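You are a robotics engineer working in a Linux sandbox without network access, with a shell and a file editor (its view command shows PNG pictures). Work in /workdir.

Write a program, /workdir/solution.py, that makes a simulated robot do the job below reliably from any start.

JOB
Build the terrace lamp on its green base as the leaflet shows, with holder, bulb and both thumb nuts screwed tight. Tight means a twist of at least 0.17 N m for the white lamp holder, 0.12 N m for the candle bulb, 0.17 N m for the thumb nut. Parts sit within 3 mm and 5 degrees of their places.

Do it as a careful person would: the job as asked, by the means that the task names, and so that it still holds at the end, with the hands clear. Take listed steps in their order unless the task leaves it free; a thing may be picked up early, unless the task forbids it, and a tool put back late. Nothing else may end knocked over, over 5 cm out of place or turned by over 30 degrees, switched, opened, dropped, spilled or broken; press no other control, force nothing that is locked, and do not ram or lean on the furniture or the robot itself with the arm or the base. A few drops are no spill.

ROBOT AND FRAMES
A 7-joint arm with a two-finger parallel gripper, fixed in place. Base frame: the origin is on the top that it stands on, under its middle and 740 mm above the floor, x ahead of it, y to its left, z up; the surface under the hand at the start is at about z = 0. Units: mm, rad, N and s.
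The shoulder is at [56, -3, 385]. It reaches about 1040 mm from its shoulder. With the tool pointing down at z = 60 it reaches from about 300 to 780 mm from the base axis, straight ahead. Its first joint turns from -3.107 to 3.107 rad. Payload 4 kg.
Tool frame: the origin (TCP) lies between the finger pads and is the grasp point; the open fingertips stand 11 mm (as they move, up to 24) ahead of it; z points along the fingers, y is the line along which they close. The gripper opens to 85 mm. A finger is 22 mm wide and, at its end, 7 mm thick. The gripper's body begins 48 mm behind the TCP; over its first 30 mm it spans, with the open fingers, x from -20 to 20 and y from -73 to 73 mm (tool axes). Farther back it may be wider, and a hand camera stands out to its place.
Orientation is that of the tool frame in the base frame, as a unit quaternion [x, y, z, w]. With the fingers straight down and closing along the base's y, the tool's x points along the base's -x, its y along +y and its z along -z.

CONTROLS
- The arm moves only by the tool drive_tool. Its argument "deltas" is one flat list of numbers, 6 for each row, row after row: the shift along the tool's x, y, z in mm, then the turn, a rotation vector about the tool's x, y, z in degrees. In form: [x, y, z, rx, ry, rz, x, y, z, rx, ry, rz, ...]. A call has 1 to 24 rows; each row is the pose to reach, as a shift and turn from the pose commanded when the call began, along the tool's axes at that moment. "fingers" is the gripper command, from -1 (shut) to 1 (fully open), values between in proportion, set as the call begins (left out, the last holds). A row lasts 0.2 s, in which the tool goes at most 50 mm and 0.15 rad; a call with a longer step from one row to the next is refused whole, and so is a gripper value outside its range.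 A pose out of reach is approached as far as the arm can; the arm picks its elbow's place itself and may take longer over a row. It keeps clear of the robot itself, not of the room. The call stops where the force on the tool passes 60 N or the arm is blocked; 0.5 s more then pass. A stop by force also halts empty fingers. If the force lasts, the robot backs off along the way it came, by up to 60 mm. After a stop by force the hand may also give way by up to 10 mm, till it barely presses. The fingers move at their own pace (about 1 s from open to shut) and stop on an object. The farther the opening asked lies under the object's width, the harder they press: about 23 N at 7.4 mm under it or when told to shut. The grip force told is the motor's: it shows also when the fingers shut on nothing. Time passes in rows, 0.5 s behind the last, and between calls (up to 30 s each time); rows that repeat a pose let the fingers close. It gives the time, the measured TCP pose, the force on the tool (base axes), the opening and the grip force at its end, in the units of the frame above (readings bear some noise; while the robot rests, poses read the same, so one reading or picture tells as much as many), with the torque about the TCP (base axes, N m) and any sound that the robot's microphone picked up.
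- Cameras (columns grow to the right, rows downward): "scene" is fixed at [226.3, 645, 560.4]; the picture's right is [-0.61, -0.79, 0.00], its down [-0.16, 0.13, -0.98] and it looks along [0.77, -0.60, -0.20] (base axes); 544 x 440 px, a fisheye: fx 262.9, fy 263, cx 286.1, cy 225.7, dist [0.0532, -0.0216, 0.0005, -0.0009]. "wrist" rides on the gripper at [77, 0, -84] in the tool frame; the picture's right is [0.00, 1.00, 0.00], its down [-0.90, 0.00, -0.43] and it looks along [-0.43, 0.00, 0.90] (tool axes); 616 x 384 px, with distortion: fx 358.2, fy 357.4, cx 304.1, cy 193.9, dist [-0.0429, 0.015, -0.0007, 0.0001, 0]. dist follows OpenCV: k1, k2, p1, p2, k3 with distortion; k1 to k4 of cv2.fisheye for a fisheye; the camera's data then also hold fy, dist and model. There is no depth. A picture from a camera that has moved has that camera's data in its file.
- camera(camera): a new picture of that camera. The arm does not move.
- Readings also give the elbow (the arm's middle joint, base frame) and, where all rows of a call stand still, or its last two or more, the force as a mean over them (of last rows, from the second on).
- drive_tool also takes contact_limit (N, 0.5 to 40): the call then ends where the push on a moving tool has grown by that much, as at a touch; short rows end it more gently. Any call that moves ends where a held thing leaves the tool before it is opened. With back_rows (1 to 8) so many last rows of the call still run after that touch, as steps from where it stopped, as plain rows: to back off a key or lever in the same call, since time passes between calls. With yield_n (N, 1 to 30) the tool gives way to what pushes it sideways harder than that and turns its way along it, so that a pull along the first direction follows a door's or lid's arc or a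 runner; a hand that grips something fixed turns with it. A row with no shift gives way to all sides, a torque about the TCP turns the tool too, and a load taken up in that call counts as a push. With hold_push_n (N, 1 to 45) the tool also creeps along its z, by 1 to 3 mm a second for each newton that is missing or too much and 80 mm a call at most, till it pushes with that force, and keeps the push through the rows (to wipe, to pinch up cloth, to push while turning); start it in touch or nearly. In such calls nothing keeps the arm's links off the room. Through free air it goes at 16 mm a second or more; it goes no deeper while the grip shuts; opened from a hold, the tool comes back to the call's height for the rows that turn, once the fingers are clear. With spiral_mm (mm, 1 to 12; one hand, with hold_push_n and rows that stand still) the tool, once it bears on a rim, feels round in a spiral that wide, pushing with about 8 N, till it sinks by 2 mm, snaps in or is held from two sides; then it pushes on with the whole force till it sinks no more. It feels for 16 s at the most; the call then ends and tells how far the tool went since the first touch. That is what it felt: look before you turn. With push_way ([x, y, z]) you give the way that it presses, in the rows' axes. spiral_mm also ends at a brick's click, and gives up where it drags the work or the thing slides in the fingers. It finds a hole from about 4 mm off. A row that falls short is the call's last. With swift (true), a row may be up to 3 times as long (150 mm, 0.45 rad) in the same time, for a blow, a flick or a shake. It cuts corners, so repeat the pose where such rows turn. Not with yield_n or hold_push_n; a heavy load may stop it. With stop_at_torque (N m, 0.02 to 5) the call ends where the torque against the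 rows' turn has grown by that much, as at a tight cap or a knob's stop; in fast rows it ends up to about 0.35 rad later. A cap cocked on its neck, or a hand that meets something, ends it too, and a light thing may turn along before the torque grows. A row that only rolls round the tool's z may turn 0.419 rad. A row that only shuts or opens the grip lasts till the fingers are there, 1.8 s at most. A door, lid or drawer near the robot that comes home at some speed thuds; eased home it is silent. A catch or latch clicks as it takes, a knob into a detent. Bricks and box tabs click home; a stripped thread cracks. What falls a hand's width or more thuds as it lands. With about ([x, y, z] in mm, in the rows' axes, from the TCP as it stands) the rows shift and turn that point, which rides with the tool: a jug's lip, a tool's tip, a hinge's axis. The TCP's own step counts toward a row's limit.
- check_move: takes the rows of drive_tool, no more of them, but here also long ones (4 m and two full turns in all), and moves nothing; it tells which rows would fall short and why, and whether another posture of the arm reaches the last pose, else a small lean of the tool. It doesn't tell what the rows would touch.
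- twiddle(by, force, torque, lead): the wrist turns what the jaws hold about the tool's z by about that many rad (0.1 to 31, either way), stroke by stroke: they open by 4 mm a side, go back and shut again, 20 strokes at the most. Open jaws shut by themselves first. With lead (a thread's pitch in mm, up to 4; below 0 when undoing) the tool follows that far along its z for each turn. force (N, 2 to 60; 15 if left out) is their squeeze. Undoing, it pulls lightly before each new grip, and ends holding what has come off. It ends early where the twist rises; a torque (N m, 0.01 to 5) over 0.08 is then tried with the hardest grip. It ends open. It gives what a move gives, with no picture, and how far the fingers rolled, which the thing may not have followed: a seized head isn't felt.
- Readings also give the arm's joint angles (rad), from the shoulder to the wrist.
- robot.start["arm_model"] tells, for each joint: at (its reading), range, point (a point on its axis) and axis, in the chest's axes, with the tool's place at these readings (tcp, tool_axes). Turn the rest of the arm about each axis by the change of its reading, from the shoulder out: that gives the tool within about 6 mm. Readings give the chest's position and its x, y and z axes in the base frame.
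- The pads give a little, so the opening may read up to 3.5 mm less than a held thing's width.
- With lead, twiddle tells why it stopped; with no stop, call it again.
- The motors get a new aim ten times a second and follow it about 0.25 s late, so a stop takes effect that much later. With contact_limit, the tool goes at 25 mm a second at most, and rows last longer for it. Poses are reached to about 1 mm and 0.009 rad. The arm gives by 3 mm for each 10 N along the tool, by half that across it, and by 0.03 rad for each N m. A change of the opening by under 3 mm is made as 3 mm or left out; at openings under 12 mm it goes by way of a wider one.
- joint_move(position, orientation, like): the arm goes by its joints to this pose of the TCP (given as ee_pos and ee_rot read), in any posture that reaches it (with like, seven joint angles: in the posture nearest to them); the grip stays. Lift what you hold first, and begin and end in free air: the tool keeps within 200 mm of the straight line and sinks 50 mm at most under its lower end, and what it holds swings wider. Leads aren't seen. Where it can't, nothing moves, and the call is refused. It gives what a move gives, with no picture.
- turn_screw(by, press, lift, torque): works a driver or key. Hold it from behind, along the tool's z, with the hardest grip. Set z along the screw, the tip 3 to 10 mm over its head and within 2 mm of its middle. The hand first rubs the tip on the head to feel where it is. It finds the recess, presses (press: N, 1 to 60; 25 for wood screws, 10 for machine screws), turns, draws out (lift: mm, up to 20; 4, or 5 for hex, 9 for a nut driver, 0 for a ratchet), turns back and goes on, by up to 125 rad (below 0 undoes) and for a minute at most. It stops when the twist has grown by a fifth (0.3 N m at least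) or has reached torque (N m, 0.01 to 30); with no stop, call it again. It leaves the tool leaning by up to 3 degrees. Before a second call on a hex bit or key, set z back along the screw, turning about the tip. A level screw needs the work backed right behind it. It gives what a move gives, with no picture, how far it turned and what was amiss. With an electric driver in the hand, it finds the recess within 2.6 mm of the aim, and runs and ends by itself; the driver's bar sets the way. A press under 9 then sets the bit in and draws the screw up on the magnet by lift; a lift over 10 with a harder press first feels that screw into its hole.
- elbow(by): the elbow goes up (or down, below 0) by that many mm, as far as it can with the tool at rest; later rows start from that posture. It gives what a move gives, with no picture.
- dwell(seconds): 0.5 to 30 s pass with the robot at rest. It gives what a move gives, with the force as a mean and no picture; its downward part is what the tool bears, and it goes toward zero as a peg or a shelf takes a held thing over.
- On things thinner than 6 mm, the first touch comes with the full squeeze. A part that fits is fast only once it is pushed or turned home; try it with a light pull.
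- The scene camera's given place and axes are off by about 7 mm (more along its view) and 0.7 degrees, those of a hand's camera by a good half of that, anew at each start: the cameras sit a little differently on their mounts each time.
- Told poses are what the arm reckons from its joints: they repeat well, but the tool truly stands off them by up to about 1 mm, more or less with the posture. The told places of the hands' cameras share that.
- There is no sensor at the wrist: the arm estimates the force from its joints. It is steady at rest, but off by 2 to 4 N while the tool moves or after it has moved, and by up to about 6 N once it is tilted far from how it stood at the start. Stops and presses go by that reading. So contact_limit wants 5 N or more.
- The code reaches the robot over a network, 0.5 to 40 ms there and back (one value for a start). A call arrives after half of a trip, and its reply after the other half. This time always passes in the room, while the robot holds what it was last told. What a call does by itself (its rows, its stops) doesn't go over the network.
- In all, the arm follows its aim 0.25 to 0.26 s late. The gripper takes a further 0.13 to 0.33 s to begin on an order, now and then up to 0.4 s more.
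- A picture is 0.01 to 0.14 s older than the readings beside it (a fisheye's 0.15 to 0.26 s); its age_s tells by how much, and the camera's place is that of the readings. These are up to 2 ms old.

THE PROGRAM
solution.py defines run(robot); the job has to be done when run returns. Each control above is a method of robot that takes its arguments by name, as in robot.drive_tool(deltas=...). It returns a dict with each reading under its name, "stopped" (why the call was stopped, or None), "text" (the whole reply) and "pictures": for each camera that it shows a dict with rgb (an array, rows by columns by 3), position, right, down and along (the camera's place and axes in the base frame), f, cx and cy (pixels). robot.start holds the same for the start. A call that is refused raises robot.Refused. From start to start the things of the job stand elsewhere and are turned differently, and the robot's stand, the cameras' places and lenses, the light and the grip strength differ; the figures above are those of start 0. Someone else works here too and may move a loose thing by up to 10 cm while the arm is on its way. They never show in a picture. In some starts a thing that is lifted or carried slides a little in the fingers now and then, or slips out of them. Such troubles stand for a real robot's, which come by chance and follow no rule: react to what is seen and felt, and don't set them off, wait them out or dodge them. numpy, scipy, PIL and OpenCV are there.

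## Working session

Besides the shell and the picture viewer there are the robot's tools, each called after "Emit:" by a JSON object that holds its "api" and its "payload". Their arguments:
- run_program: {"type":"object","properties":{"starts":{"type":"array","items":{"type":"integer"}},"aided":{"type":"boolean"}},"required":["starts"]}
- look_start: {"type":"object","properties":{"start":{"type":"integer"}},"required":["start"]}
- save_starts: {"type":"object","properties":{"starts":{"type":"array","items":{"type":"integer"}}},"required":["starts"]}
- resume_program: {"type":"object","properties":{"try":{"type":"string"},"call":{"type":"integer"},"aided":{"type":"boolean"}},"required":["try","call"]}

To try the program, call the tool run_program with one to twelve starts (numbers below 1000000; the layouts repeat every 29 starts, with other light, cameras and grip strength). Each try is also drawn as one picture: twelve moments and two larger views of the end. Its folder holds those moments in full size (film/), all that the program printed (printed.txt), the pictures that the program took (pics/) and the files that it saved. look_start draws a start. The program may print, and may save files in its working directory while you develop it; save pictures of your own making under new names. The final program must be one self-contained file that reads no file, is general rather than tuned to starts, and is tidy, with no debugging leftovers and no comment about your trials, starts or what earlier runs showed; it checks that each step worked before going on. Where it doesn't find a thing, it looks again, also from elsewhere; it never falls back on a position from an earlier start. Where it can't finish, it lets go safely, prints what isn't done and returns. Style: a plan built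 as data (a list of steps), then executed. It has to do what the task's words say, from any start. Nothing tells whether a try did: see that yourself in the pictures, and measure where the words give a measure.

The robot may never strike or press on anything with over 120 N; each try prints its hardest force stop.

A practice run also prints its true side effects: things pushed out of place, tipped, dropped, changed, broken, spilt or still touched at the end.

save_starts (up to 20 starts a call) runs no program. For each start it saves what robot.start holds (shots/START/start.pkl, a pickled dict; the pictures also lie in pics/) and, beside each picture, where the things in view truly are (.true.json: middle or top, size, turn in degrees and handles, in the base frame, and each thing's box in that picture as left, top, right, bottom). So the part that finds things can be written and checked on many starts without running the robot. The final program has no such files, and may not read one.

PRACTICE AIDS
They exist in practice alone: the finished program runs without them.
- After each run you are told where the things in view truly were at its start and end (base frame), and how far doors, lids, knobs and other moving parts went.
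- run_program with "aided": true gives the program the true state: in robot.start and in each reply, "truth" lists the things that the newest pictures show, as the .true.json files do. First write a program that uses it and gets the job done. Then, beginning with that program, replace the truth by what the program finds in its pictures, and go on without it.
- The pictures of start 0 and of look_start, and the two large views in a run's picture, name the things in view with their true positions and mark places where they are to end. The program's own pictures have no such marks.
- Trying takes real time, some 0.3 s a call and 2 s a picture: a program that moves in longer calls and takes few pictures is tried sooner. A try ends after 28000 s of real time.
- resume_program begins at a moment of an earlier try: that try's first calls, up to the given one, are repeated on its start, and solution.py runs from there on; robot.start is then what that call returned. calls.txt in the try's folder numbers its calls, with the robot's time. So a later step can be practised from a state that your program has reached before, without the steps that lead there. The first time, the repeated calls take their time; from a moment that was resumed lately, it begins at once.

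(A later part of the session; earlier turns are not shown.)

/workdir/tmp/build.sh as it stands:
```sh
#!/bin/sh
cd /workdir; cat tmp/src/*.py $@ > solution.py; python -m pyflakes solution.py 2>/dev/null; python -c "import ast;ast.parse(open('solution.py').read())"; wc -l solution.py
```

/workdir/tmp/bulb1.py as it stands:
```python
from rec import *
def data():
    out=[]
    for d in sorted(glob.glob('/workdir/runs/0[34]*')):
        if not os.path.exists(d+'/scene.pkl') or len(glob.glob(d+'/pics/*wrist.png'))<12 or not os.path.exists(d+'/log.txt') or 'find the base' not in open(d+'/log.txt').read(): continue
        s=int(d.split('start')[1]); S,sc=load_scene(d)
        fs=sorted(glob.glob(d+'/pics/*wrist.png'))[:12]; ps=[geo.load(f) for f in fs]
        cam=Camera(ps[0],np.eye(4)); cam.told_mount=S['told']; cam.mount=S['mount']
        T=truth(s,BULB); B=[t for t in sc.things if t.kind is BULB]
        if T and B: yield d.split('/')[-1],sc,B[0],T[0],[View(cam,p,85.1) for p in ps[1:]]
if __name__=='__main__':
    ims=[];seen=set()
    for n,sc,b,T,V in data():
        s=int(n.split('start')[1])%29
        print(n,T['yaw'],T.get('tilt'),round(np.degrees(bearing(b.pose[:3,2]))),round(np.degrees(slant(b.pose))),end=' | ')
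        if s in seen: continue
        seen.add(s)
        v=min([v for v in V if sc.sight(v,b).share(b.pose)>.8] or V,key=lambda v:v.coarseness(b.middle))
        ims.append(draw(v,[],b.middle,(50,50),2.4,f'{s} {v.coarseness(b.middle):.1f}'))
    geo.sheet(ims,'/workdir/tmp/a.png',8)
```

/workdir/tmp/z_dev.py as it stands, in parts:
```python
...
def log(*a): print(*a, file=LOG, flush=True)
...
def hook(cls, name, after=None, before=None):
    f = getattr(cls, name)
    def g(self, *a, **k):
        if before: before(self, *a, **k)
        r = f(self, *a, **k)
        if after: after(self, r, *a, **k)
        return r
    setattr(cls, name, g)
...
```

```bash
cd /workdir && sed -n 271,500p tmp/src/g_job.py; cat tmp/src/h_plan.py
```

```text
            self.lift(thing, *grasp)
            self.lay_down([stop])
        raise Trouble(f'the {thing.kind.name} does not come to lie where it can be taken')

    def check_load(self, standing=False):
        """Sees how the part sits in the fingers and where the base is."""
        view, load = self.arm.look(), self.load
        if self.arm.opening < EMPTY:
            raise Trouble(f'the {load.thing.kind.name} has slipped out')
        load.thing.pose = view.tool @ load.pose
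        load.thing.pose = track(self.scene.sight(view, load.thing, any_colour=True), view.tool @ load.gripped, standing)
        load.pose = inv(view.tool) @ load.thing.pose
        self.follow_base(view)

    # setting it down

    def carry_over(self, places, under=(), height=0.0):
        """Carries the load to above the best of the places, and gives that place."""
        load = self.load
        tools = places @ inv(load.pose)
        costs = self.planner.visit_cost(tools, load.grip, [load.thing, *under])
        if np.isinf(costs.min()):
            raise Trouble(f'the hand has no room to set the {load.thing.kind.name} down')
        self.travel(self.planner.hover(self.kinematics.raised(tools[costs.argmin()], height), self.load_points()))
        self.check_load()
        return places[costs.argmin()]

    def let_go(self):
        load, self.load = self.load, None
        load.thing.pose, load.thing.loose, self.engaged = self.arm.pose @ load.pose, True, load.grip
        self.leave()

    def lay_down(self, places):
        """Puts the load on the table."""
        thing = self.load.thing
        place = self.carry_over(np.concatenate([place @ turns_alike(thing.kind) for place in places]))
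        self.move(shift(z=15) @ place @ inv(self.load.pose), step=8, contact_limit=8)
        self.arm.drive(shift(z=-2) @ place @ inv(self.load.pose), step=0.8, contact_limit=5)
        self.let_go()
        thing.pose, thing.upset = place, True
        self.scene.refresh(self.arm.look())
        self.rise()

    def put_aside(self):
        thing = self.load.thing
        self.lay_down(self.planner.free_places(thing, self.spots(), thing.kind.rests[0]))

    def lower(self, part):
        """Brings the part in the hand down to where it is to be let go."""
        def tool_at(height, miss=(0, 0)):
            tool = self.place(part, height) @ spin @ inv(self.load.pose)
            return shift(*miss @ np.array([np.cross((0, 0, 1), tool[:3, Y]), tool[:3, Y]])) @ tool

        def descend(above, height, miss):
            """Goes down and tells whether the part got there; if it has caught on something, goes back up."""
            last = height == part.release
            self.move(tool_at(above, miss))
            beyond = 3 + apart(self.load.pose, self.load.gripped)
            touched = (self.arm.drive(tool_at(height - beyond, miss), step=0.8, contact_limit=6) if last else
                       self.arm.drive(tool_at(height, miss), step=8, contact_limit=8))
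            self.check_load()
            if self.load.thing.pose[Z, 3] < height + part.leeway or not (last or touched):
                return True
            self.move(tool_at(above), step=4)
            self.check_load()
            return False

        place = self.place(part, part.release)
        spin = inv(place) @ self.carry_over(place @ turns_alike(part.kind), self.under(part),
                                            part.looks[0] - part.release)
        heights = (max(self.load.thing.pose[Z, 3], part.looks[0]), *part.looks, part.release)
        for above, height in zip(heights, heights[1:]):
            if not any(descend(above, height, miss) for miss in MISSES):
                raise Trouble(f'the {part.kind.name} does not go down to its place')

    def sits(self, part, height):
        """Whether the part is seen at that height, from where the hand is or else from other sides."""
        thing = self.mounted[part]
        thing.pose = self.place(part, height)

        def views():
            yield self.arm.look()
            self.rise()
            yield from self.views_of(thing.middle, 260)

        for view in views():
            self.follow_base(view)
            sight = self.scene.sight(view, thing, any_colour=part.kind in (BULB, LAMP_GLASS))
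            pose = fit([sight], thing.pose, [0.7, 0.7, 4, 0.02, 0.02, 1e-4], (6, 4, 3, 2, 2))
            if sharpness([sight], pose) > SHARP and apart(pose, thing.pose) < 2.5 and slant(pose) < rad(4):
                self.rise()
                return True
        return False

    def accept(self, part, thing):
        """Counts the thing as mounted if it is seen in its place."""
        self.mounted[part], thing.loose, thing.lost = thing, False, False
        if not (self.sits(part, part.release if part.thread else part.seat)
                or part.kind is GASKET and self.hangs(thing) and self.centre(part)):
            del self.mounted[part]
            thing.loose = thing.upset = True
        return part in self.mounted

    def mount(self, part):
        if self.load:
            self.put_aside()
        thing = min((thing for thing in self.scene.things if thing.loose and thing.kind is part.kind),
                    key=lambda thing: (not thing.upset, apart(thing.pose, self.place(part, part.release))))
        at_the_lamp = np.linalg.norm((thing.middle - self.base.middle)[:2]) < 120
        if (thing.lost or thing.upset and at_the_lamp) and self.accept(part, thing):    # it fell into its place
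            return
        self.take(part, thing)
        self.lower(part)
        self.let_go()
        if not self.accept(part, thing):
            raise Trouble(f'the {part.kind.name} is not seen in its place')

    def hangs(self, thing):
        """Whether something red lies round the lamp at all."""
        view = next(self.views_of(thing.middle, 260), None) or self.arm.look()
        lamp = view.open_to_view([apply(thing.pose, lathe((0, 32), (35, 32)))], fingers=False) == 0
        red, green, _ = view.rgb[lamp].T
        return (red > 2 * green + 0.05).sum() > 150

    def centre(self, part):
        """Closes the fingers round a ring that hangs on the collar, from one side after the other, till it drops."""
        thing, grip = self.mounted[part], CENTRING_GRIP
        holds = (SPINS @ grip.holds()[0][:, None]).reshape(-1, 4, 4)
        costs = self.planner.entry_cost(thing.pose @ holds, grip, [thing])
        while np.isfinite(costs.min()):
            hold = holds[costs.argmin()]
            self.reach(thing, hold, grip)
            self.arm.grip(grip.width)
            self.leave()
            if self.sits(part, part.seat):
                return True
            costs[np.abs(holds[:, :3, Y] @ hold[:3, Y]) > 0.8] = np.inf
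        return False

    # screwing

    def screw_from_above(self, part):
        thing, thread = self.mounted[part], part.thread
        holds = SPINS @ thread.grip.holds()[0][0]
        self.reach(thing, holds[self.planner.visit_cost(thing.pose @ holds, thread.grip, [thing]).argmin()], thread.grip)
        for turns in (thread.turns + 1, 1):
            stop = self.arm.twiddle(2 * np.pi * turns, thread.pitch, thread.torque)
            if stop:
                break
        self.leave()
        if 'rose to the torque' not in (stop or ''):
            raise Trouble(stop or f'the {part.kind.name} does not get tight')
        if not self.sits(part, part.seat):
            raise Trouble(f'the {part.kind.name} is not seen to be home')

    def screw_from_the_side(self, part):
        """Turns a nut in strokes of the leaning hand, until the shut fingers are forced over its corners."""
        def stroke(pieces):
            self.shut(thing, grip)
            widths = [self.arm.opening]
            for _ in range(pieces):
                expect_no(self.arm.revolve(thing.pose[:3, 3], -arc / pieces))
                widths.append(self.arm.opening)
            self.arm.grip(grip.opening)
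            expect_no(self.arm.revolve(thing.pose[:3, 3], arc))
            self.move(thing.pose @ hold)
            return (widths - np.minimum.accumulate(widths)).max()

        thing, grip = self.mounted[part], part.thread.grip
        thing.pose = self.place(part, part.seat)
        hold, arc = self.planner.stroke_for(thing, grip)
        self.reach(thing, hold, grip)
        for _ in range(int(2 * np.pi * part.thread.turns / arc)):
            stroke(1)
        tight = any(stroke(round(arc / NOTCH)) > 0.9 for _ in range(int(4 * np.pi / arc)))
        self.leave()
        if not tight:
            raise Trouble(f'the {part.kind.name} does not get tight')
        if not self.sits(part, part.seat):
            raise Trouble(f'the {part.kind.name} is not seen to be home')

    def stand_back(self):
        self.rise()
        next(self.overviews([0, 30, -30], 12), None)

    # when something goes wrong

    def look_after_fall(self):
        """Notes that the load is gone, and looks for it under the hand."""
        load, self.load = self.load, None
        load.thing.pose = self.arm.pose @ load.pose
        load.thing.loose = load.thing.lost = load.thing.upset = True
        self.rise()
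        self.arm.grip(FULL_OPENING)
        self.arm.wait(SETTLING)
        for view in islice(self.views_of(load.thing.middle * (1, 1, 0), 450), 1):
            self.scene.refresh(view, WORKSPACE)

    def recover(self):
        """Gets the hand clear."""
        self.arm.wait()
        if self.load and self.arm.opening < EMPTY:
            self.look_after_fall()
        if self.engaged:
            self.leave()
        self.rise()

    def attempt(self, action, *parts):
        """Does an action, trying again after a trouble; gives the last trouble if it never worked."""
        trouble = None
        for _ in range(TRIES):
            try:
                if trouble:
                    self.recover()
                return action(self, *parts)
            except Trouble as new_trouble:
                trouble = new_trouble
        return trouble

    def give_up(self):
        """Puts down what the hand holds and gets it clear."""
        self.recover()
        if self.load:
            self.put_aside()


# ---------------------------------------------------------------- the plan

# Leans of -35 degrees and less serve for a part on its side, those about 135 for one that is upside down.
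ACROSS = (-100, 100, -85, 85, -115, 115, -130, 130)
UPSIDE_DOWN = (135, -135, 145, -145, 125, -125)
HOLDER_GRIP = Grip(24, 8, 11, 29, 44, 55, (0, 15, -15, 30, -30, 45, -45, -52))
NUT_GRIP = Grip(9, 4.8, 4.8, 24, 33, 55, (25, 20, 35, -20, -25, -35, 15, -15, 45, 52))
CENTRING_GRIP = Grip(5, 4, 4, 56, 78, 55, (48, 42, 55))

THE_HOLDER = Part(
    HOLDER, (HOLDER_GRIP,), (80, 54), 41, 36.5, Thread(1.5, 3, 0.22, HOLDER_GRIP),
    other_grips=(Grip(16, 7, 11, 29, 44, 55, ACROSS + UPSIDE_DOWN),))
THE_BULB = Part(
    BULB, (Grip(47, 8, 11, 34.5, 46, 65, (-45, -55, -65, -35, -75, 65, 75)),), (100, 73), 58, 50,
    Thread(2.8, 3, 0.16, Grip(46, 15, 11, 34.5, 50, 65, (0,))), leeway=3,
    other_grips=(Grip(47, 8, 11, 34.5, 44, 55, ACROSS), Grip(56, 8, 11, 33.5, 42, 55, ACROSS),
                 Grip(6, 4, 11, 13.5, 22, 55, ACROSS)))
THE_GASKET = Part(
    GASKET, (Grip(3.2, 3.2, 3.2, 5.6, 14, 55, (40, 50, 30, 58, 20), (26, -26)),), (140,), 125, 36)
THE_GLASS = Part(
    LAMP_GLASS, (Grip(66, 16, 11, 54.4, 72, 85, (0, 15, -15, 30, -30, 45, -45, -55)),), (160, 140, 60), 41, 41,
    leeway=4, other_grips=(Grip(55, 12, 11, 54.4, 72, 70, ACROSS),))
THE_GUARD = Part(
    GUARD, (Grip(122, 6, 6, 23.7, 40, 55, (0, 15, -15, 30, -30, 45, -45)),), (160, 100, 64), 46, 46,
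    leeway=7, other_grips=(Grip(28, -15, 11, 50.5, 66, 55, (60, 70, 50, -50), spins=(0, 90, 180, 270)),
                           Grip(78, -15, 11, 50.5, 66, 55, (80, 90, -100, 100, -115, 115), spins=(0, 90, 180, 270)),
                           Grip(55, 9, 11, 70, 84, 70, (70, -60, 60, *ACROSS), spins=(45, 135, 225, 315))))
FIRST_NUT, SECOND_NUT = (
    Part(NUT, (NUT_GRIP, Grip(10, 4, 11, 24, 33, 55, (-35, -30, -40))), (85, 64), 56.5, 50,
         Thread(1.0, 6.5, 0.22, NUT_GRIP), x,
         other_grips=(Grip(9, 5, 11, 24, 33, 55, ACROSS), Grip(4.5, 4, 11, 24, 33, 55, UPSIDE_DOWN)))
    for x in STUDS)

PLAN = [
    ('find the base and the parts', Builder.survey),
    ('set the holder on the base', Builder.mount, THE_HOLDER),
    ('screw the holder tight', Builder.screw_from_above, THE_HOLDER),
    ('set the bulb in the holder', Builder.mount, THE_BULB),
    ('screw the bulb tight', Builder.screw_from_above, THE_BULB),
    ('lay the gasket round the collar', Builder.mount, THE_GASKET),
    ('stand the glass on the gasket', Builder.mount, THE_GLASS),
    ('put the guard over the glass and the studs', Builder.mount, THE_GUARD),
    ('set the first thumb nut on its stud', Builder.mount, FIRST_NUT),
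    ('screw the first thumb nut tight', Builder.screw_from_the_side, FIRST_NUT),
    ('set the second thumb nut on its stud', Builder.mount, SECOND_NUT),
    ('screw the second thumb nut tight', Builder.screw_from_the_side, SECOND_NUT),
    ('take the hand away', Builder.stand_back),
]


def run(robot):
    builder = Builder(robot)
    for number, (text, action, *parts) in enumerate(PLAN):
        trouble = builder.attempt(action, *parts)
        if trouble:
            builder.attempt(Builder.give_up)
            print(f'Could not {text}: {trouble}.')
            print('Not done:', '; '.join(step[0] for step in PLAN[number:]))
            return
    print('The lamp is built.')
```

```bash
cd /workdir && cat tmp/surv.py tmp/ex4.py tmp/z_dev.py tmp/z_drop.py tmp/resume.sh
```

```text
from bulb1 import *
from ex1 import run_views
from plan import scenes
for s,d in scenes().items():
    if s<9 or not os.path.exists(d+'/log.txt') or 'find the base' not in open(d+'/log.txt').read(): continue
    sc,V=run_views(d); n=int(re.search(r'load p(\d+)|examined.* p(\d+)',open(d+'/log.txt').read()+' load p14')[1] or 14)
    V=[V(i) for i in range(1,min(12,len(glob.glob(d+'/pics/*wrist.png'))))]
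    base=sc.things[1]; w=[t for t in sc.things if t.kind is WALL][0]; front=moved_to(w.pose,base.pose[:3,3]); old=sc.things[4:]; del sc.things[4:]; out=[]
    for kind in (GUARD, BLOCK, BATTEN, GASKET, HOLDER, NUT, NUT, BULB, LAMP_GLASS):
        th=Thing(kind,front@shift(y=-120),True,True)
        if sc.find(th,V,WORKSPACE):
            sc.things.append(th); T=truth(s,kind); c=apply(th.pose,np.array([[0,0,kind.solids[-1].high/2]]))[0]
            e=min(np.linalg.norm((c-t['centre'])[:2]) for t in T) if T else min([apart(o.pose,th.pose) for o in old if o.kind is kind] or [-1])
            S=[sc.sight(v,th) for v in V]
            if e>2.5 or kind is LAMP_GLASS or score(S,th.pose)[0]<.7: out.append(f"{kind.name.split()[-1]} {e:.1f} s{score(S,th.pose)[0]:.2f}")
        else: out.append(kind.name+' MISSING')
    print(s,out,flush=True)
from ex3 import *
n=0
for name,b,part,th,V,l in cases(sys.argv[1]):
    if int(name.split('p')[1])>118 or len(sys.argv)>2 and not any(w in name for w in sys.argv[2:]): continue
    ax=sum(v.pose[:3,3]+260*v.pose[:3,2] for v in V)/3
    th.pose=b.place(part,part.release if part.thread else part.seat) if np.linalg.norm((ax-b.base.middle)[:2])<130 else shift(ax[0],ax[1]); th.lost=False; th.upset=True
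    b.views_of=lambda *a:iter(V); t0=time.time(); b.examine(th); S=[b.scene.sight(v,th) for v in V]
    print(name,l[15:75],'=>','LOST' if th.lost else '%d s%.2f sh%.2f'%(np.degrees(slant(th.pose)),score(S,th.pose)[0],sharpness(S,th.pose)),apply(inv(b.base.pose),th.pose[:3,3])[0].round(),round(time.time()-t0),flush=True)


# ---- development hooks
import pickle, time, traceback
np.set_printoptions(precision=1, suppress=True, linewidth=200)
LOG = open('log.txt', 'w'); REC = []
def log(*a): print(*a, file=LOG, flush=True)
def vec(p): return to_vector(p) * [1, 1, 1, 57.3, 57.3, 57.3]
def hook(cls, name, after=None, before=None):
    f = getattr(cls, name)
    def g(self, *a, **k):
        if before: before(self, *a, **k)
        r = f(self, *a, **k)
        if after: after(self, r, *a, **k)
        return r
    setattr(cls, name, g)
class Spy:
    def __init__(s, r): s.r = r; s.n = 0; s.start = r.start; s.Refused = r.Refused; s.last = r.start; s.truth = []; s.pic = 0
    def __getattr__(s, name):
        def g(**k):
            try: o = getattr(s.r, name)(**k)
            except s.r.Refused as e: log('   REFUSED', name, e); raise
            s.n += 1
            if s.n > 2600: raise SystemError('call budget')
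            if name == 'camera': s.truth = o.get('truth', []); s.pic += 1
            else: s.last = o
            if o.get('stopped') or o.get('sound') or 'out of reach' in o['text']:
                log(f'   [{s.n}] {name} stop:', (o.get('stopped') or '')[:70], o.get('sound') or '', 'REACH' * ('out of reach' in o['text']), o.get('force'), o.get('fingers rolled', ''))
            return o
        return g
def tr(b, thing):
    T = [t for t in b.arm.robot.truth if t['name'] == thing.kind.name]
    c = apply(thing.pose, np.array([[0, 0, thing.kind.solids[-1].high / 2]]))[0]
    if not T: return ''
    t = min(T, key=lambda t: np.linalg.norm(c - t['centre']))
    return f"err {c - t['centre']} tilt {t['tilt']}"
def things(b): return [(x.kind.name, x.pose) for x in b.scene.things if not x.lost]
def before_check(b, **k): b.was = b.load.pose
def after_check(b, r, **k):
    L = b.load; th = L.thing; tool = b.arm.pose
    log(f'   load p{b.arm.robot.pic} c{b.arm.robot.n} w{b.arm.opening}', vec(L.pose @ inv(L.gripped))[3:], (L.pose - L.gripped)[:3, 3], 'at', vec(inv(b.base.pose) @ th.pose)[:3], round(np.degrees(slant(th.pose)), 1), tr(b, th))
    REC.append(dict(tag='load', kind=th.kind.name, pic=b.arm.robot.pic, tool=tool, opening=b.arm.opening, pose=th.pose, nominal=tool @ L.gripped, base=b.base.pose, things=things(b), truth=b.arm.robot.truth))
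hook(Builder, 'check_load', after_check, before_check)
def before_reach(b, thing, hold, grip):
    t = thing.pose @ hold; q = b.kinematics.inverse(t)[0]
    log('  reach', thing.kind.name, t[:3, 3], 'lean', round(np.degrees(np.arcsin(t[2, 0]))), 'q', q, f'c{b.arm.robot.n}')
hook(Builder, 'reach', lambda b, r, thing, *a: log('   reached', tr(b, thing)), before_reach)
_fit = fit
def fit(sights, guess, spread, *a, **k):
    p = _fit(sights, guess, spread, *a, **k)
    if spread[2] == 4:
        b = B[0]; v = sights[0].view
        log(f'   inspect p{b.arm.robot.pic}', vec(inv(guess) @ p)[:5], round(sharpness(sights, p), 2), round(sights[0].share(p), 2), [(t['centre'], t['tilt']) for t in b.arm.robot.truth if np.linalg.norm(t['centre'] - guess[:3, 3]) < 70 and KN[t['name']].patches is sights[0].patches])
        REC.append(dict(tag='inspect', kind=[n for n in KN if KN[n].patches is sights[0].patches][0], pic=b.arm.robot.pic, tool=v.tool, opening=v.opening, pose=p, nominal=guess, base=b.base.pose, things=things(b), truth=b.arm.robot.truth))
    return p
KN = {k.name: k for k in (STAND, WALL, BASE, LEAFLET, BLOCK, BATTEN, HOLDER, BULB, GASKET, LAMP_GLASS, GUARD, NUT)}
B = []
hook(Builder, '__init__', lambda b, *a: B.append(b))
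PN = {n: v for n, v in globals().items() if isinstance(v, Part)}
def save_state(b, text):
    if b.base is None or b.load: return
    c = b.arm.camera; T = b.scene.things
    pickle.dump(dict(text=text, things=[(t.kind.name, t.pose, t.loose, t.lost, t.upset) for t in T], camera=dict(vars(c)), kin=dict(vars(b.kinematics)), front=b.front, surveyed=b.surveyed_base,
                     mounted={n: T.index(b.mounted[p]) for n, p in PN.items() if p in b.mounted}), open(f'state_{b.arm.robot.n}.pkl', 'wb'))
def restore(S):
    def arm_init(a, robot):
        a.robot = robot; a.kinematics = Kinematics.__new__(Kinematics); vars(a.kinematics).update(S['kin'])
        if len(a.kinematics.limits) == 7: a.kinematics.limits = a.kinematics.limits.T + [[0.05], [-0.05]]
        a.camera = Camera.__new__(Camera); vars(a.camera).update(S['camera']); a.note(robot.dwell(seconds=0.5))
    def after(b, *a):
        T = b.scene.things; T[:] = [Thing(KN[n], *r) for n, *r in S['things']]
        b.base, b.front, b.surveyed_base = T[1], S['front'], S['surveyed']; b.mounted = {PN[n]: T[i] for n, i in S['mounted'].items()}
        pickle.dump(dict(things=[(x.kind.name, x.pose) for x in T], told=b.arm.camera.told_mount, mount=b.arm.camera.mount), open('scene.pkl', 'wb'))
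    Arm.__init__ = arm_init; hook(Builder, '__init__', after)
    del PLAN[:[t for t, *_ in PLAN].index(S['text'])]
def wrapstep(text, action):
    def g(b, *a):
        log(f'== {text} c{b.arm.robot.n} t{b.arm.robot.last["t"]} cpu{time.process_time():.0f}')
        save_state(b, text)
        try: action(b, *a)
        except Trouble as e: log('   TROUBLE', str(e)[:60], f'c{b.arm.robot.n} p{b.arm.robot.pic} w{b.arm.opening}', [f.name for f in traceback.extract_tb(e.__traceback__) if f.name != 'g'][-4:]); raise
        if action.__name__ == 'survey':
            pickle.dump(dict(things=[(x.kind.name, x.pose) for x in b.scene.things], told=b.arm.camera.told_mount, mount=b.arm.camera.mount), open('scene.pkl', 'wb'))
            log('   base', b.base.pose[:2, 3], [x.kind.name.split()[-1] + '?' * x.lost for x in b.scene.things if x.kind.blob])
    return g
PLAN[:] = [(t, wrapstep(t, a), *p) for t, a, *p in PLAN]
_run = run
def run(robot):
    try: _run(Spy(robot))
    finally: pickle.dump(REC, open('rec.pkl', 'wb'))
hook(Builder, 'seek', lambda b, r, t: log('   found', t.kind.name, t.pose[:3, 3], tr(b, t), f'p{b.arm.robot.pic}'))
hook(Builder, 'examine', lambda b, r, t: len(t.rests) > 1 and log('   examined' + ' upset' * t.upset + ' LOST' * t.lost, t.kind.name, round(np.degrees(slant(t.pose))), tr(b, t), f'p{b.arm.robot.pic}'))
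hook(Builder, 'lay_down', lambda b, r, p: log('   LAID', round(np.degrees(slant(p[0]))), f'c{b.arm.robot.n}'))
hook(Builder, 'centre', lambda b, r, t: log('   CENTRED', r))

# ---- deliberate drops (development only)
def forced(b, why):
    th = b.load.thing; b.arm.robot.drive_tool(deltas=[0] * 6, fingers=min(2 * (b.arm.opening + 12) / 85 - 1, 1)); b.arm.robot.drive_tool(deltas=[0] * 6, fingers=-1.0)
    log('   DROP', th.kind.name, why, 'from', vec(inv(b.base.pose) @ b.arm.pose @ b.load.pose)[:3], f'c{b.arm.robot.n}')
DROPS = {}
def plan_drops(b):
    rng = np.random.default_rng(int(b.base.pose[0, 3] * 1000) % 100000)
    for k in rng.choice(DROP_KINDS, NDROP, replace=False): DROPS[k] = rng.choice(DROP_WHEN)
def before_rise(b):
    if b.load and DROPS.get(b.load.thing.kind.name) == 'rise':
        DROPS.pop(b.load.thing.kind.name); b.move(shift(z=60) @ b.arm.pose); forced(b, 'rise')
def before_load(b, standing=False):
    k = b.load.thing.kind.name; z = (b.arm.pose @ b.load.pose)[2, 3]
    if not standing and (DROPS.get(k) == 'above' or DROPS.get(k) == 'low' and z < 142): forced(b, DROPS.pop(k))
def before_travel(b, goal):
    if b.load and DROPS.get(b.load.thing.kind.name) == 'way':
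        DROPS.pop(b.load.thing.kind.name); f = 0.35 + 0.3 * (goal[0, 3] % 1); b.move(moved_to(b.arm.pose, b.arm.pose[:3, 3] * (1 - f) + goal[:3, 3] * f)); forced(b, 'way')
hook(Builder, 'rise', before=before_rise); hook(Builder, 'check_load', before=before_load); hook(Builder, 'travel', before=before_travel)
hook(Builder, 'find_leaflet', lambda b, *a: plan_drops(b))
DROP_KINDS = [k.name for k in (HOLDER, BULB, GASKET, LAMP_GLASS, GUARD, NUT)]; NDROP = 4; DROP_WHEN = ['rise', 'way', 'way', 'above', 'above', 'low']
#!/bin/sh
# resume.sh RUN CALL [extra files]
cd /workdir; r=$1; c=$2; shift; shift
python - <<F > tmp/z_state.py
import base64; print("import base64; restore(pickle.loads(base64.b64decode(%r)))" % base64.b64encode(open('runs/$r/state_$c.pkl','rb').read()))
F
tmp/build.sh tmp/z_dev.py tmp/z_state.py $@
```

```bash
cd /workdir && tmp/build.sh tmp/z_dev.py && cd tmp && (OMP_NUM_THREADS=1 timeout 560 python surv.py 2>&1 | tail -40)
```

```text
1718 solution.py
9 ['glass 0.6 s0.80']
10 ['glass 1.8 s0.89']
11 ['glass 1.0 s0.93']
12 ['glass 1.1 s0.93']
13 ['glass 0.6 s0.89']
14 ['glass 1.4 s0.76']
15 ['glass 0.4 s0.88']
16 ['glass 1.0 s0.89']
17 ['glass 0.9 s0.91']
18 ['glass 0.6 s0.93']
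19 ['glass 0.5 s0.92']
20 ['glass 0.7 s0.85']
21 ['glass 1.5 s0.90']
22 ['glass 0.7 s0.88']
23 ['glass 1.1 s0.86']
24 ['glass 0.7 s0.81']
```

Emit:
{"api": "run_program", "payload": {"starts": [310,311,312,313,314,315,316,317,318,319,320,321], "aided": true}}

```text
start 310: the program ran to its end; ended at 1579 s after 871 calls; force stops 0; side effects: none; picture: runs/058_start310/film.png
truly, at the start (base frame, mm): red gasket middle [325.0, -651.0, 15.0], turned 45.0 degrees; lamp glass middle [385.0, -326.0, 56.0], turned -105.0 degrees; brass guard middle [80.0, -279.0, 64.0], turned 61.0 degrees; white lamp holder middle [391.0, -568.0, 16.0], turned -38.0 degrees; candle bulb middle [369.0, -459.0, 18.0], turned 58.0 degrees; thumb nut middle [167.0, -545.0, 7.0], turned 128.0 degrees; thumb nut middle [354.0, -433.0, 7.0], turned 9.0 degrees
truly, at the end (base frame, mm): red gasket middle [240.0, -481.0, 39.0], turned 26.0 degrees; lamp glass middle [241.0, -481.0, 97.0], turned -109.0 degrees; brass guard middle [240.0, -480.0, 110.0], turned 135.0 degrees; candle bulb middle [240.0, -481.0, 92.0], turned -4.0 degrees; thumb nut middle [194.0, -434.0, 57.0], turned 37.0 degrees; thumb nut middle [287.0, -528.0, 57.0], turned 23.0 degrees
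The lamp is built.

start 311: the program ran to its end; ended at 1241 s after 774 calls; force stops 0; side effects: none; picture: runs/058_start311/film.png
truly, at the start (base frame, mm): red gasket middle [325.0, -580.0, 15.0], turned 45.0 degrees; lamp glass middle [-25.0, -261.0, 56.0], turned 14.0 degrees; brass guard middle [286.0, -215.0, 64.0], turned -28.0 degrees; white lamp holder middle [500.0, -446.0, 16.0], turned -125.0 degrees; candle bulb middle [549.0, -535.0, 18.0], turned -80.0 degrees; thumb nut middle [383.0, -472.0, 7.0], turned 143.0 degrees; thumb nut middle [80.0, -317.0, 7.0], turned 126.0 degrees; leaflet middle [2.0, -566.0, 133.0], turned 137.0 degrees
truly, at the end (base frame, mm): red gasket middle [240.0, -410.0, 39.0], turned -1.0 degrees; lamp glass middle [240.0, -410.0, 97.0], turned 59.0 degrees; brass guard middle [240.0, -409.0, 110.0], turned -45.0 degrees; white lamp holder middle [240.0, -410.0, 52.0], turned -132.0 degrees; candle bulb middle [240.0, -410.0, 92.0], turned 11.0 degrees; thumb nut middle [287.0, -457.0, 57.0], turned 75.0 degrees; thumb nut middle [194.0, -363.0, 57.0], turned -10.0 degrees
The lamp is built.

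start 312: the program ran to its end; ended at 1177 s after 730 calls; force stops 0; side effects: none; picture: runs/058_start312/film.png
truly, at the start (base frame, mm): red gasket middle [360.0, 130.0, 15.0], turned -90.0 degrees; lamp glass middle [714.0, 164.0, 56.0], turned -173.0 degrees; brass guard middle [851.0, 113.0, 64.0], turned -124.0 degrees; white lamp holder middle [438.0, 192.0, 16.0], turned -53.0 degrees; candle bulb middle [689.0, 67.0, 18.0], turned 140.0 degrees; thumb nut middle [363.0, 19.0, 7.0], turned -157.0 degrees; thumb nut middle [731.0, -40.0, 7.0], turned 9.0 degrees; leaflet middle [502.0, 347.0, 133.0], turned 4.0 degrees
truly, at the end (base frame, mm): red gasket middle [541.0, 70.0, 39.0], turned -72.0 degrees; lamp glass middle [540.0, 70.0, 97.0], turned -174.0 degrees; brass guard middle [540.0, 70.0, 110.0], turned 180.0 degrees; white lamp holder middle [540.0, 70.0, 52.0], turned -57.0 degrees; candle bulb middle [540.0, 70.0, 92.0], turned -61.0 degrees; thumb nut middle [474.0, 70.0, 57.0], turned 54.0 degrees; thumb nut middle [606.0, 70.0, 57.0], turned 96.0 degrees
The lamp is built.

start 313: the program ran to its end; ended at 1353 s after 797 calls; force stops 0; side effects: none; picture: runs/058_start313/film.png
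truly, at the start (base frame, mm): red gasket middle [690.0, -330.0, 15.0], turned 90.0 degrees; lamp glass middle [364.0, -373.0, 56.0], turned 42.0 degrees; brass guard middle [233.0, -183.0, 64.0], turned 107.0 degrees; white lamp holder middle [634.0, -141.0, 16.0], turned 22.0 degrees; candle bulb middle [897.0, -203.0, 18.0], turned 168.0 degrees; thumb nut middle [347.0, -277.0, 7.0], turned 102.0 degrees; thumb nut middle [569.0, -162.0, 7.0], turned -168.0 degrees; leaflet middle [388.0, -554.0, 133.0], turned -177.0 degrees
truly, at the end (base frame, mm): red gasket middle [510.0, -270.0, 39.0], turned 130.0 degrees; lamp glass middle [510.0, -269.0, 97.0], turned 57.0 degrees; brass guard middle [510.0, -270.0, 110.0], turned -180.0 degrees; white lamp holder middle [510.0, -270.0, 52.0], turned 16.0 degrees; candle bulb middle [510.0, -270.0, 92.0], turned -164.0 degrees; thumb nut middle [444.0, -270.0, 57.0], turned -44.0 degrees; thumb nut middle [576.0, -270.0, 57.0], turned -150.0 degrees
The lamp is built.

start 314: the program ran to its end; ended at 1235 s after 766 calls; force stops 0; side effects: none; picture: runs/058_start314/film.png
truly, at the start (base frame, mm): red gasket middle [356.0, 329.0, 15.0], turned -92.0 degrees; lamp glass middle [665.0, 182.0, 56.0], turned -51.0 degrees; brass guard middle [814.0, 198.0, 64.0], turned -81.0 degrees; white lamp holder middle [284.0, 91.0, 16.0], turned -167.0 degrees; candle bulb middle [232.0, 345.0, 18.0], turned 47.0 degrees; thumb nut middle [518.0, 163.0, 7.0], turned 134.0 degrees; thumb nut middle [685.0, 304.0, 7.0], turned -77.0 degrees
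truly, at the end (base frame, mm): red gasket middle [540.0, 269.0, 39.0], turned 124.0 degrees; lamp glass middle [540.0, 270.0, 97.0], turned -101.0 degrees; brass guard middle [540.0, 269.0, 110.0], turned 0.0 degrees; white lamp holder middle [540.0, 270.0, 52.0], turned -155.0 degrees; candle bulb middle [540.0, 270.0, 92.0], turned -73.0 degrees; thumb nut middle [474.0, 270.0, 57.0], turned -48.0 degrees; thumb nut middle [606.0, 270.0, 57.0], turned 21.0 degrees
The lamp is built.

start 315: the program ran to its end; ended at 1350 s after 828 calls; force stops 0; side effects: none; picture: runs/058_start315/film.png
truly, at the start (base frame, mm): red gasket middle [360.0, 330.0, 15.0], turned -90.0 degrees; lamp glass middle [687.0, 371.0, 56.0], turned -170.0 degrees; brass guard middle [786.0, 223.0, 64.0], turned -99.0 degrees; white lamp holder middle [404.0, 191.0, 16.0], turned -71.0 degrees; thumb nut middle [600.0, 382.0, 7.0], turned -122.0 degrees; thumb nut middle [576.0, 127.0, 7.0], turned -46.0 degrees
truly, at the end (base frame, mm): red gasket middle [540.0, 269.0, 39.0], turned -46.0 degrees; lamp glass middle [540.0, 270.0, 97.0], turned -165.0 degrees; brass guard middle [540.0, 269.0, 110.0], turned 0.0 degrees; white lamp holder middle [540.0, 270.0, 52.0], turned -64.0 degrees; candle bulb middle [540.0, 270.0, 92.0], turned -107.0 degrees; thumb nut middle [474.0, 270.0, 57.0], turned -138.0 degrees; thumb nut middle [606.0, 270.0, 57.0], turned -103.0 degrees
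The lamp is built.

start 316: the program ran to its end; ended at 1365 s after 836 calls; force stops 0; side effects: none; picture: runs/058_start316/film.png
truly, at the start (base frame, mm): red gasket middle [488.0, -21.0, 15.0], turned -135.0 degrees; lamp glass middle [708.0, -190.0, 56.0], turned -15.0 degrees; brass guard middle [711.0, -459.0, 64.0], turned -175.0 degrees; white lamp holder middle [420.0, -239.0, 16.0], turned -14.0 degrees; candle bulb middle [408.0, 72.0, 18.0], turned -103.0 degrees; thumb nut middle [649.0, -113.0, 7.0], turned -151.0 degrees; thumb nut middle [710.0, -297.0, 7.0], turned 170.0 degrees; leaflet middle [808.0, -44.0, 133.0], turned -47.0 degrees
truly, at the end (base frame, mm): red gasket middle [574.0, -191.0, 39.0], turned -80.0 degrees; lamp glass middle [573.0, -191.0, 97.0], turned -14.0 degrees; brass guard middle [572.0, -190.0, 110.0], turned 134.0 degrees; white lamp holder middle [573.0, -191.0, 52.0], turned 8.0 degrees; candle bulb middle [573.0, -191.0, 92.0], turned 179.0 degrees; thumb nut middle [526.0, -144.0, 57.0], turned -100.0 degrees; thumb nut middle [619.0, -237.0, 57.0], turned -44.0 degrees
The lamp is built.

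start 317: the program ran to its end; ended at 1288 s after 839 calls; force stops 0; side effects: none; picture: runs/058_start317/film.png
truly, at the start (base frame, mm): red gasket middle [361.0, -545.0, 15.0], turned 45.0 degrees; lamp glass middle [231.0, -225.0, 56.0], turned 119.0 degrees; brass guard middle [8.0, -276.0, 64.0], turned 36.0 degrees; white lamp holder middle [494.0, -629.0, 16.0], turned -4.0 degrees; candle bulb middle [525.0, -383.0, 18.0], turned 93.0 degrees; thumb nut middle [317.0, -271.0, 7.0], turned 171.0 degrees; thumb nut middle [308.0, -163.0, 7.0], turned 128.0 degrees
truly, at the end (base frame, mm): red gasket middle [276.0, -375.0, 39.0], turned 20.0 degrees; lamp glass middle [275.0, -375.0, 97.0], turned 119.0 degrees; brass guard middle [274.0, -375.0, 110.0], turned 135.0 degrees; candle bulb middle [276.0, -375.0, 92.0], turned -92.0 degrees; thumb nut middle [322.0, -422.0, 57.0], turned 91.0 degrees; thumb nut middle [229.0, -328.0, 57.0], turned -65.0 degrees; leaflet middle [125.0, -579.0, 133.0], turned 138.0 degrees
The lamp is built.

start 318: the program ran to its end; ended at 1309 s after 819 calls; force stops 0; side effects: none; picture: runs/058_start318/film.png
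truly, at the start (base frame, mm): red gasket middle [640.0, 170.0, 15.0], turned 90.0 degrees; lamp glass middle [280.0, 216.0, 56.0], turned -93.0 degrees; brass guard middle [153.0, 330.0, 64.0], turned 61.0 degrees; white lamp holder middle [395.0, 344.0, 16.0], turned -141.0 degrees; candle bulb middle [614.0, 360.0, 18.0], turned 72.0 degrees; thumb nut middle [443.0, 94.0, 7.0], turned -23.0 degrees; thumb nut middle [524.0, 355.0, 7.0], turned -12.0 degrees; leaflet middle [472.0, -77.0, 133.0], turned 173.0 degrees
truly, at the end (base frame, mm): red gasket middle [461.0, 230.0, 39.0], turned 133.0 degrees; lamp glass middle [459.0, 230.0, 97.0], turned -108.0 degrees; brass guard middle [459.0, 230.0, 110.0], turned 1.0 degrees; white lamp holder middle [460.0, 230.0, 52.0], turned -156.0 degrees; candle bulb middle [460.0, 230.0, 92.0], turned -51.0 degrees; thumb nut middle [394.0, 230.0, 57.0], turned 88.0 degrees; thumb nut middle [526.0, 230.0, 57.0], turned -131.0 degrees
The lamp is built.

start 319: the program ran to its end; ended at 1216 s after 706 calls; force stops 0; side effects: none; picture: runs/058_start319/film.png
truly, at the start (base frame, mm): red gasket middle [690.0, -280.0, 15.0], turned 90.0 degrees; lamp glass middle [365.0, -319.0, 56.0], turned -83.0 degrees; brass guard middle [211.0, -258.0, 64.0], turned 129.0 degrees; white lamp holder middle [563.0, -100.0, 16.0], turned -125.0 degrees; candle bulb middle [684.0, -44.0, 18.0], turned -129.0 degrees; thumb nut middle [328.0, -221.0, 7.0], turned -56.0 degrees; thumb nut middle [482.0, -96.0, 7.0], turned -131.0 degrees; leaflet middle [610.0, -515.0, 133.0], turned 172.0 degrees
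truly, at the end (base frame, mm): red gasket middle [510.0, -221.0, 39.0], turned 43.0 degrees; lamp glass middle [510.0, -220.0, 97.0], turned -67.0 degrees; brass guard middle [509.0, -220.0, 110.0], turned -180.0 degrees; white lamp holder middle [510.0, -220.0, 52.0], turned -128.0 degrees; candle bulb middle [510.0, -220.0, 92.0], turned 21.0 degrees; thumb nut middle [444.0, -220.0, 57.0], turned 177.0 degrees; thumb nut middle [576.0, -220.0, 57.0], turned -155.0 degrees
The lamp is built.

start 320: the program ran to its end; ended at 1296 s after 816 calls; force stops 0; side effects: none; picture: runs/058_start320/film.png
truly, at the start (base frame, mm): red gasket middle [290.0, -686.0, 15.0], turned 45.0 degrees; lamp glass middle [238.0, -329.0, 56.0], turned 114.0 degrees; brass guard middle [42.0, -285.0, 64.0], turned 22.0 degrees; white lamp holder middle [208.0, -678.0, 16.0], turned 120.0 degrees; candle bulb middle [464.0, -521.0, 18.0], turned -89.0 degrees; thumb nut middle [323.0, -356.0, 7.0], turned -129.0 degrees; thumb nut middle [310.0, -431.0, 7.0], turned 173.0 degrees; leaflet middle [-2.0, -708.0, 133.0], turned 139.0 degrees
truly, at the end (base frame, mm): red gasket middle [205.0, -517.0, 39.0], turned 106.0 degrees; lamp glass middle [205.0, -516.0, 97.0], turned 100.0 degrees; brass guard middle [205.0, -516.0, 110.0], turned -45.0 degrees; white lamp holder middle [205.0, -516.0, 52.0], turned 127.0 degrees; candle bulb middle [205.0, -516.0, 92.0], turned -165.0 degrees; thumb nut middle [158.0, -470.0, 57.0], turned 48.0 degrees; thumb nut middle [252.0, -563.0, 57.0], turned -178.0 degrees
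The lamp is built.

start 321: the program ran to its end; ended at 1248 s after 748 calls; force stops 0; side effects: none; picture: runs/058_start321/film.png
truly, at the start (base frame, mm): red gasket middle [640.0, -280.0, 15.0], turned 90.0 degrees; lamp glass middle [373.0, -52.0, 56.0], turned 26.0 degrees; brass guard middle [185.0, -265.0, 64.0], turned 54.0 degrees; white lamp holder middle [832.0, -244.0, 16.0], turned 124.0 degrees; candle bulb middle [597.0, -354.0, 18.0], turned -61.0 degrees; thumb nut middle [417.0, -321.0, 7.0], turned -145.0 degrees; thumb nut middle [466.0, -326.0, 7.0], turned 14.0 degrees; leaflet middle [494.0, -533.0, 133.0], turned -180.0 degrees
truly, at the end (base frame, mm): red gasket middle [460.0, -220.0, 39.0], turned -107.0 degrees; lamp glass middle [460.0, -219.0, 97.0], turned 7.0 degrees; brass guard middle [460.0, -220.0, 110.0], turned 0.0 degrees; candle bulb middle [460.0, -220.0, 92.0], turned -167.0 degrees; thumb nut middle [394.0, -220.0, 57.0], turned 117.0 degrees; thumb nut middle [526.0, -220.0, 57.0], turned 28.0 degrees
The lamp is built.
```

```bash
cd /workdir && grep -H -E "TROUBLE|REFUSED|LAID|CENTRED|thud|crack|REACH" runs/058_*/log.txt | cut -c1-200 | sed 's#runs/058_start##; s#/log.txt##' | head -70; ls runs/058_start316
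```

```text
310:   TROUBLE stopped in row 3: the held thing left the tool; the commande c48 p14 w0.0 ['take', 'lift', 'move', 'expect_no']
310:   TROUBLE the candle bulb is not where it was c72 p20 w44.5 ['take', 'lift', 'reach', 'watch']
310:   LAID 102 c168
310:   TROUBLE the held thing left the tool; the commanded pose is now the  c260 p61 w0.0 ['lower', 'carry_over', 'travel', 'expect_no']
310:   TROUBLE stopped in row 4: the held thing left the tool; the commande c333 p75 w14.8 ['lift', 'rise', 'move', 'expect_no']
311:   REFUSED joint_move it found no way there; nothing moved
311:   LAID 102 c123
313:   LAID 102 c124
314:   TROUBLE the white lamp holder is not where it was c43 p13 w44.3 ['take', 'lift', 'reach', 'watch']
315:   LAID 102 c121
315:   REFUSED joint_move it found no way there; nothing moved
315:   TROUBLE the fingers missed the thumb nut c542 p84 w0.0 ['mount', 'take', 'lift', 'shut']
315:   TROUBLE the thumb nut is not where it was c550 p85 w32.8 ['take', 'lift', 'reach', 'watch']
316:   LAID 102 c116
316:   REFUSED joint_move it found no way there; nothing moved
316:   CENTRED True
317:   TROUBLE the fingers missed the thumb nut c489 p76 w0.0 ['mount', 'take', 'lift', 'shut']
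317:   TROUBLE the thumb nut is not where it was c497 p77 w32.9 ['take', 'lift', 'reach', 'watch']
318:   LAID 102 c116
318:   TROUBLE stopped in row 6: the held thing left the tool; the commande c312 p73 w0.0 ['lift', 'rise', 'move', 'expect_no']
320:   TROUBLE the white lamp holder is not where it was c42 p13 w44.5 ['take', 'lift', 'reach', 'watch']
321:   LAID 102 c121
calls.txt
film
film.png
log.txt
pics
printed.txt
rec.pkl
scene.pkl
solution.py
state_170.pkl
state_186.pkl
state_274.pkl
state_316.pkl
state_35.pkl
state_357.pkl
state_394.pkl
state_619.pkl
state_657.pkl
state_69.pkl
state_831.pkl
state_85.pkl
```

```bash
cd /workdir && sed -n '600,622p' runs/058_start316/calls.txt | cut -c1-420; grep -n -i twiddle runs/058_start316/calls.txt | cut -c1-500; awk 'length>120 {print FILENAME": "FNR": "length}' tmp/src/*.py
```

```text
600 1041.3 s drive_tool
601 1042.0 s drive_tool
602 1042.7 s drive_tool
603 1043.7 s drive_tool
604 1044.4 s drive_tool
605 1045.1 s drive_tool
606 1045.8 s drive_tool
607 1046.5 s drive_tool
608 1047.4 s drive_tool
609 1048.1 s drive_tool
610 1048.8 s drive_tool
611 1049.5 s drive_tool
612 1051.0 s drive_tool
613 1052.6 s drive_tool
614 1053.3 s drive_tool
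615 1054.0 s drive_tool
616 1055.6 s drive_tool
617 1056.6 s dwell
618 1056.6 s camera
619 1057.5 s drive_tool
620 1065.6 s joint_move
621 1066.3 s drive_tool
622 1067.3 s dwell
79:79 210.8 s twiddle
80:80 236.8 s twiddle
180:180 459.8 s twiddle
181:181 486.8 s twiddle
tmp/src/c_see.py: 237: 121
tmp/src/g_job.py: 415: 121
```

View /workdir/runs/058_start316/film.png

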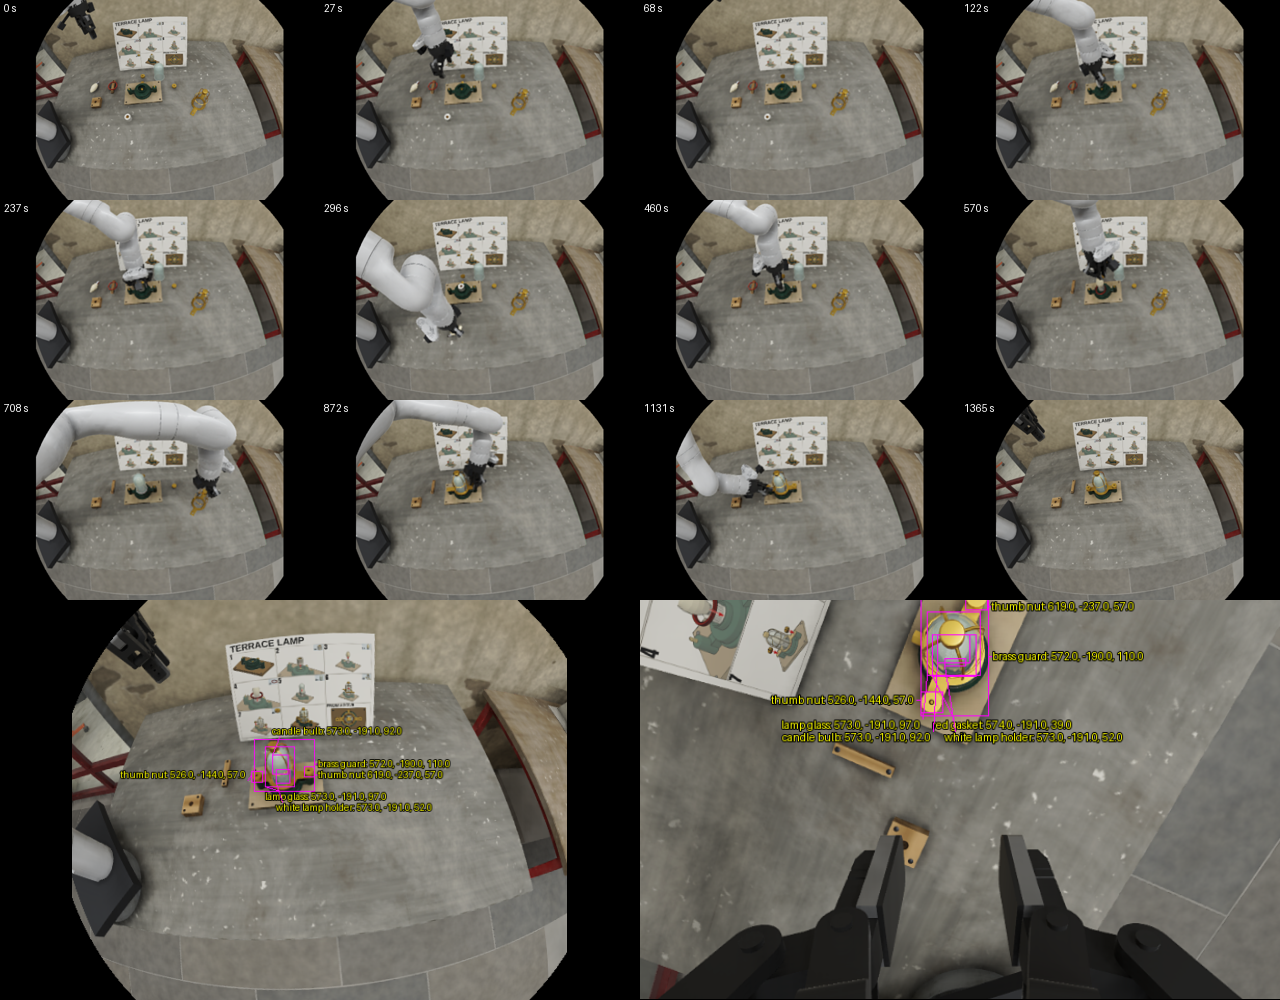

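```bash
cd /workdir && grep "==" runs/058_start316/log.txt; cat tmp/z_cut.py; cat > tmp/z_torq.py <<'E'

def after_rev(a, r, pivot, angle):
    o = a.robot.last; arm_ = (np.array(o['ee_pos']) - pivot) / 1000
    m = np.array(o['moment']) + np.cross(arm_, o['force'])
    log(f'   rev {np.degrees(angle):6.1f} w{o["width"]} g{o["grasp_force"]} Mz {m[2]:.3f} F', o['force'])
hook(Arm, 'revolve', after_rev)
E
tmp/resume.sh 058_start316 394 tmp/z_cut.py tmp/z_torq.py
```

```text
== find the base and the parts c0 t0.0 cpu0
== set the holder on the base c35 t68.5 cpu43
== screw the holder tight c69 t137.9 cpu45
== set the bulb in the holder c85 t241.1 cpu46
== screw the bulb tight c170 t385.1 cpu58
== lay the gasket round the collar c186 t491.0 cpu58
== stand the glass on the gasket c274 t642.8 cpu61
== put the guard over the glass and the studs c316 t696.0 cpu63
== set the first thumb nut on its stud c357 t746.3 cpu65
== screw the first thumb nut tight c394 t796.5 cpu67
== set the second thumb nut on its stud c619 t1057.5 cpu68
== screw the second thumb nut tight c657 t1109.9 cpu71
== take the hand away c831 t1360.7 cpu72
del PLAN[1:]
1726 solution.py
```

Emit:
{"api": "resume_program", "payload": {"try": "058_start316", "call": 394, "aided": true}}

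```text
start 316: the program ran to its end; ended at 1053 s after 226 calls; force stops 0; side effects: none; picture: runs/059_start316/film.png
truly, at the start (base frame, mm): red gasket middle [488.0, -21.0, 15.0], turned -135.0 degrees; lamp glass middle [708.0, -190.0, 56.0], turned -15.0 degrees; brass guard middle [711.0, -459.0, 64.0], turned -175.0 degrees; white lamp holder middle [420.0, -239.0, 16.0], turned -14.0 degrees; candle bulb middle [408.0, 72.0, 18.0], turned -103.0 degrees; thumb nut middle [649.0, -113.0, 7.0], turned -151.0 degrees; thumb nut middle [710.0, -297.0, 7.0], turned 170.0 degrees; leaflet middle [808.0, -44.0, 133.0], turned -47.0 degrees
truly, at the end (base frame, mm): red gasket middle [573.0, -191.0, 39.0], turned -73.0 degrees; lamp glass middle [572.0, -190.0, 97.0], turned -15.0 degrees; brass guard middle [572.0, -190.0, 110.0], turned 135.0 degrees; white lamp holder middle [573.0, -191.0, 52.0], turned 8.0 degrees; candle bulb middle [573.0, -191.0, 92.0], turned 179.0 degrees; thumb nut middle [649.0, -113.0, 7.0], turned -151.0 degrees; thumb nut middle [619.0, -237.0, 57.0], turned -45.0 degrees; leaflet middle [808.0, -44.0, 133.0], turned -47.0 degrees
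The lamp is built.
```

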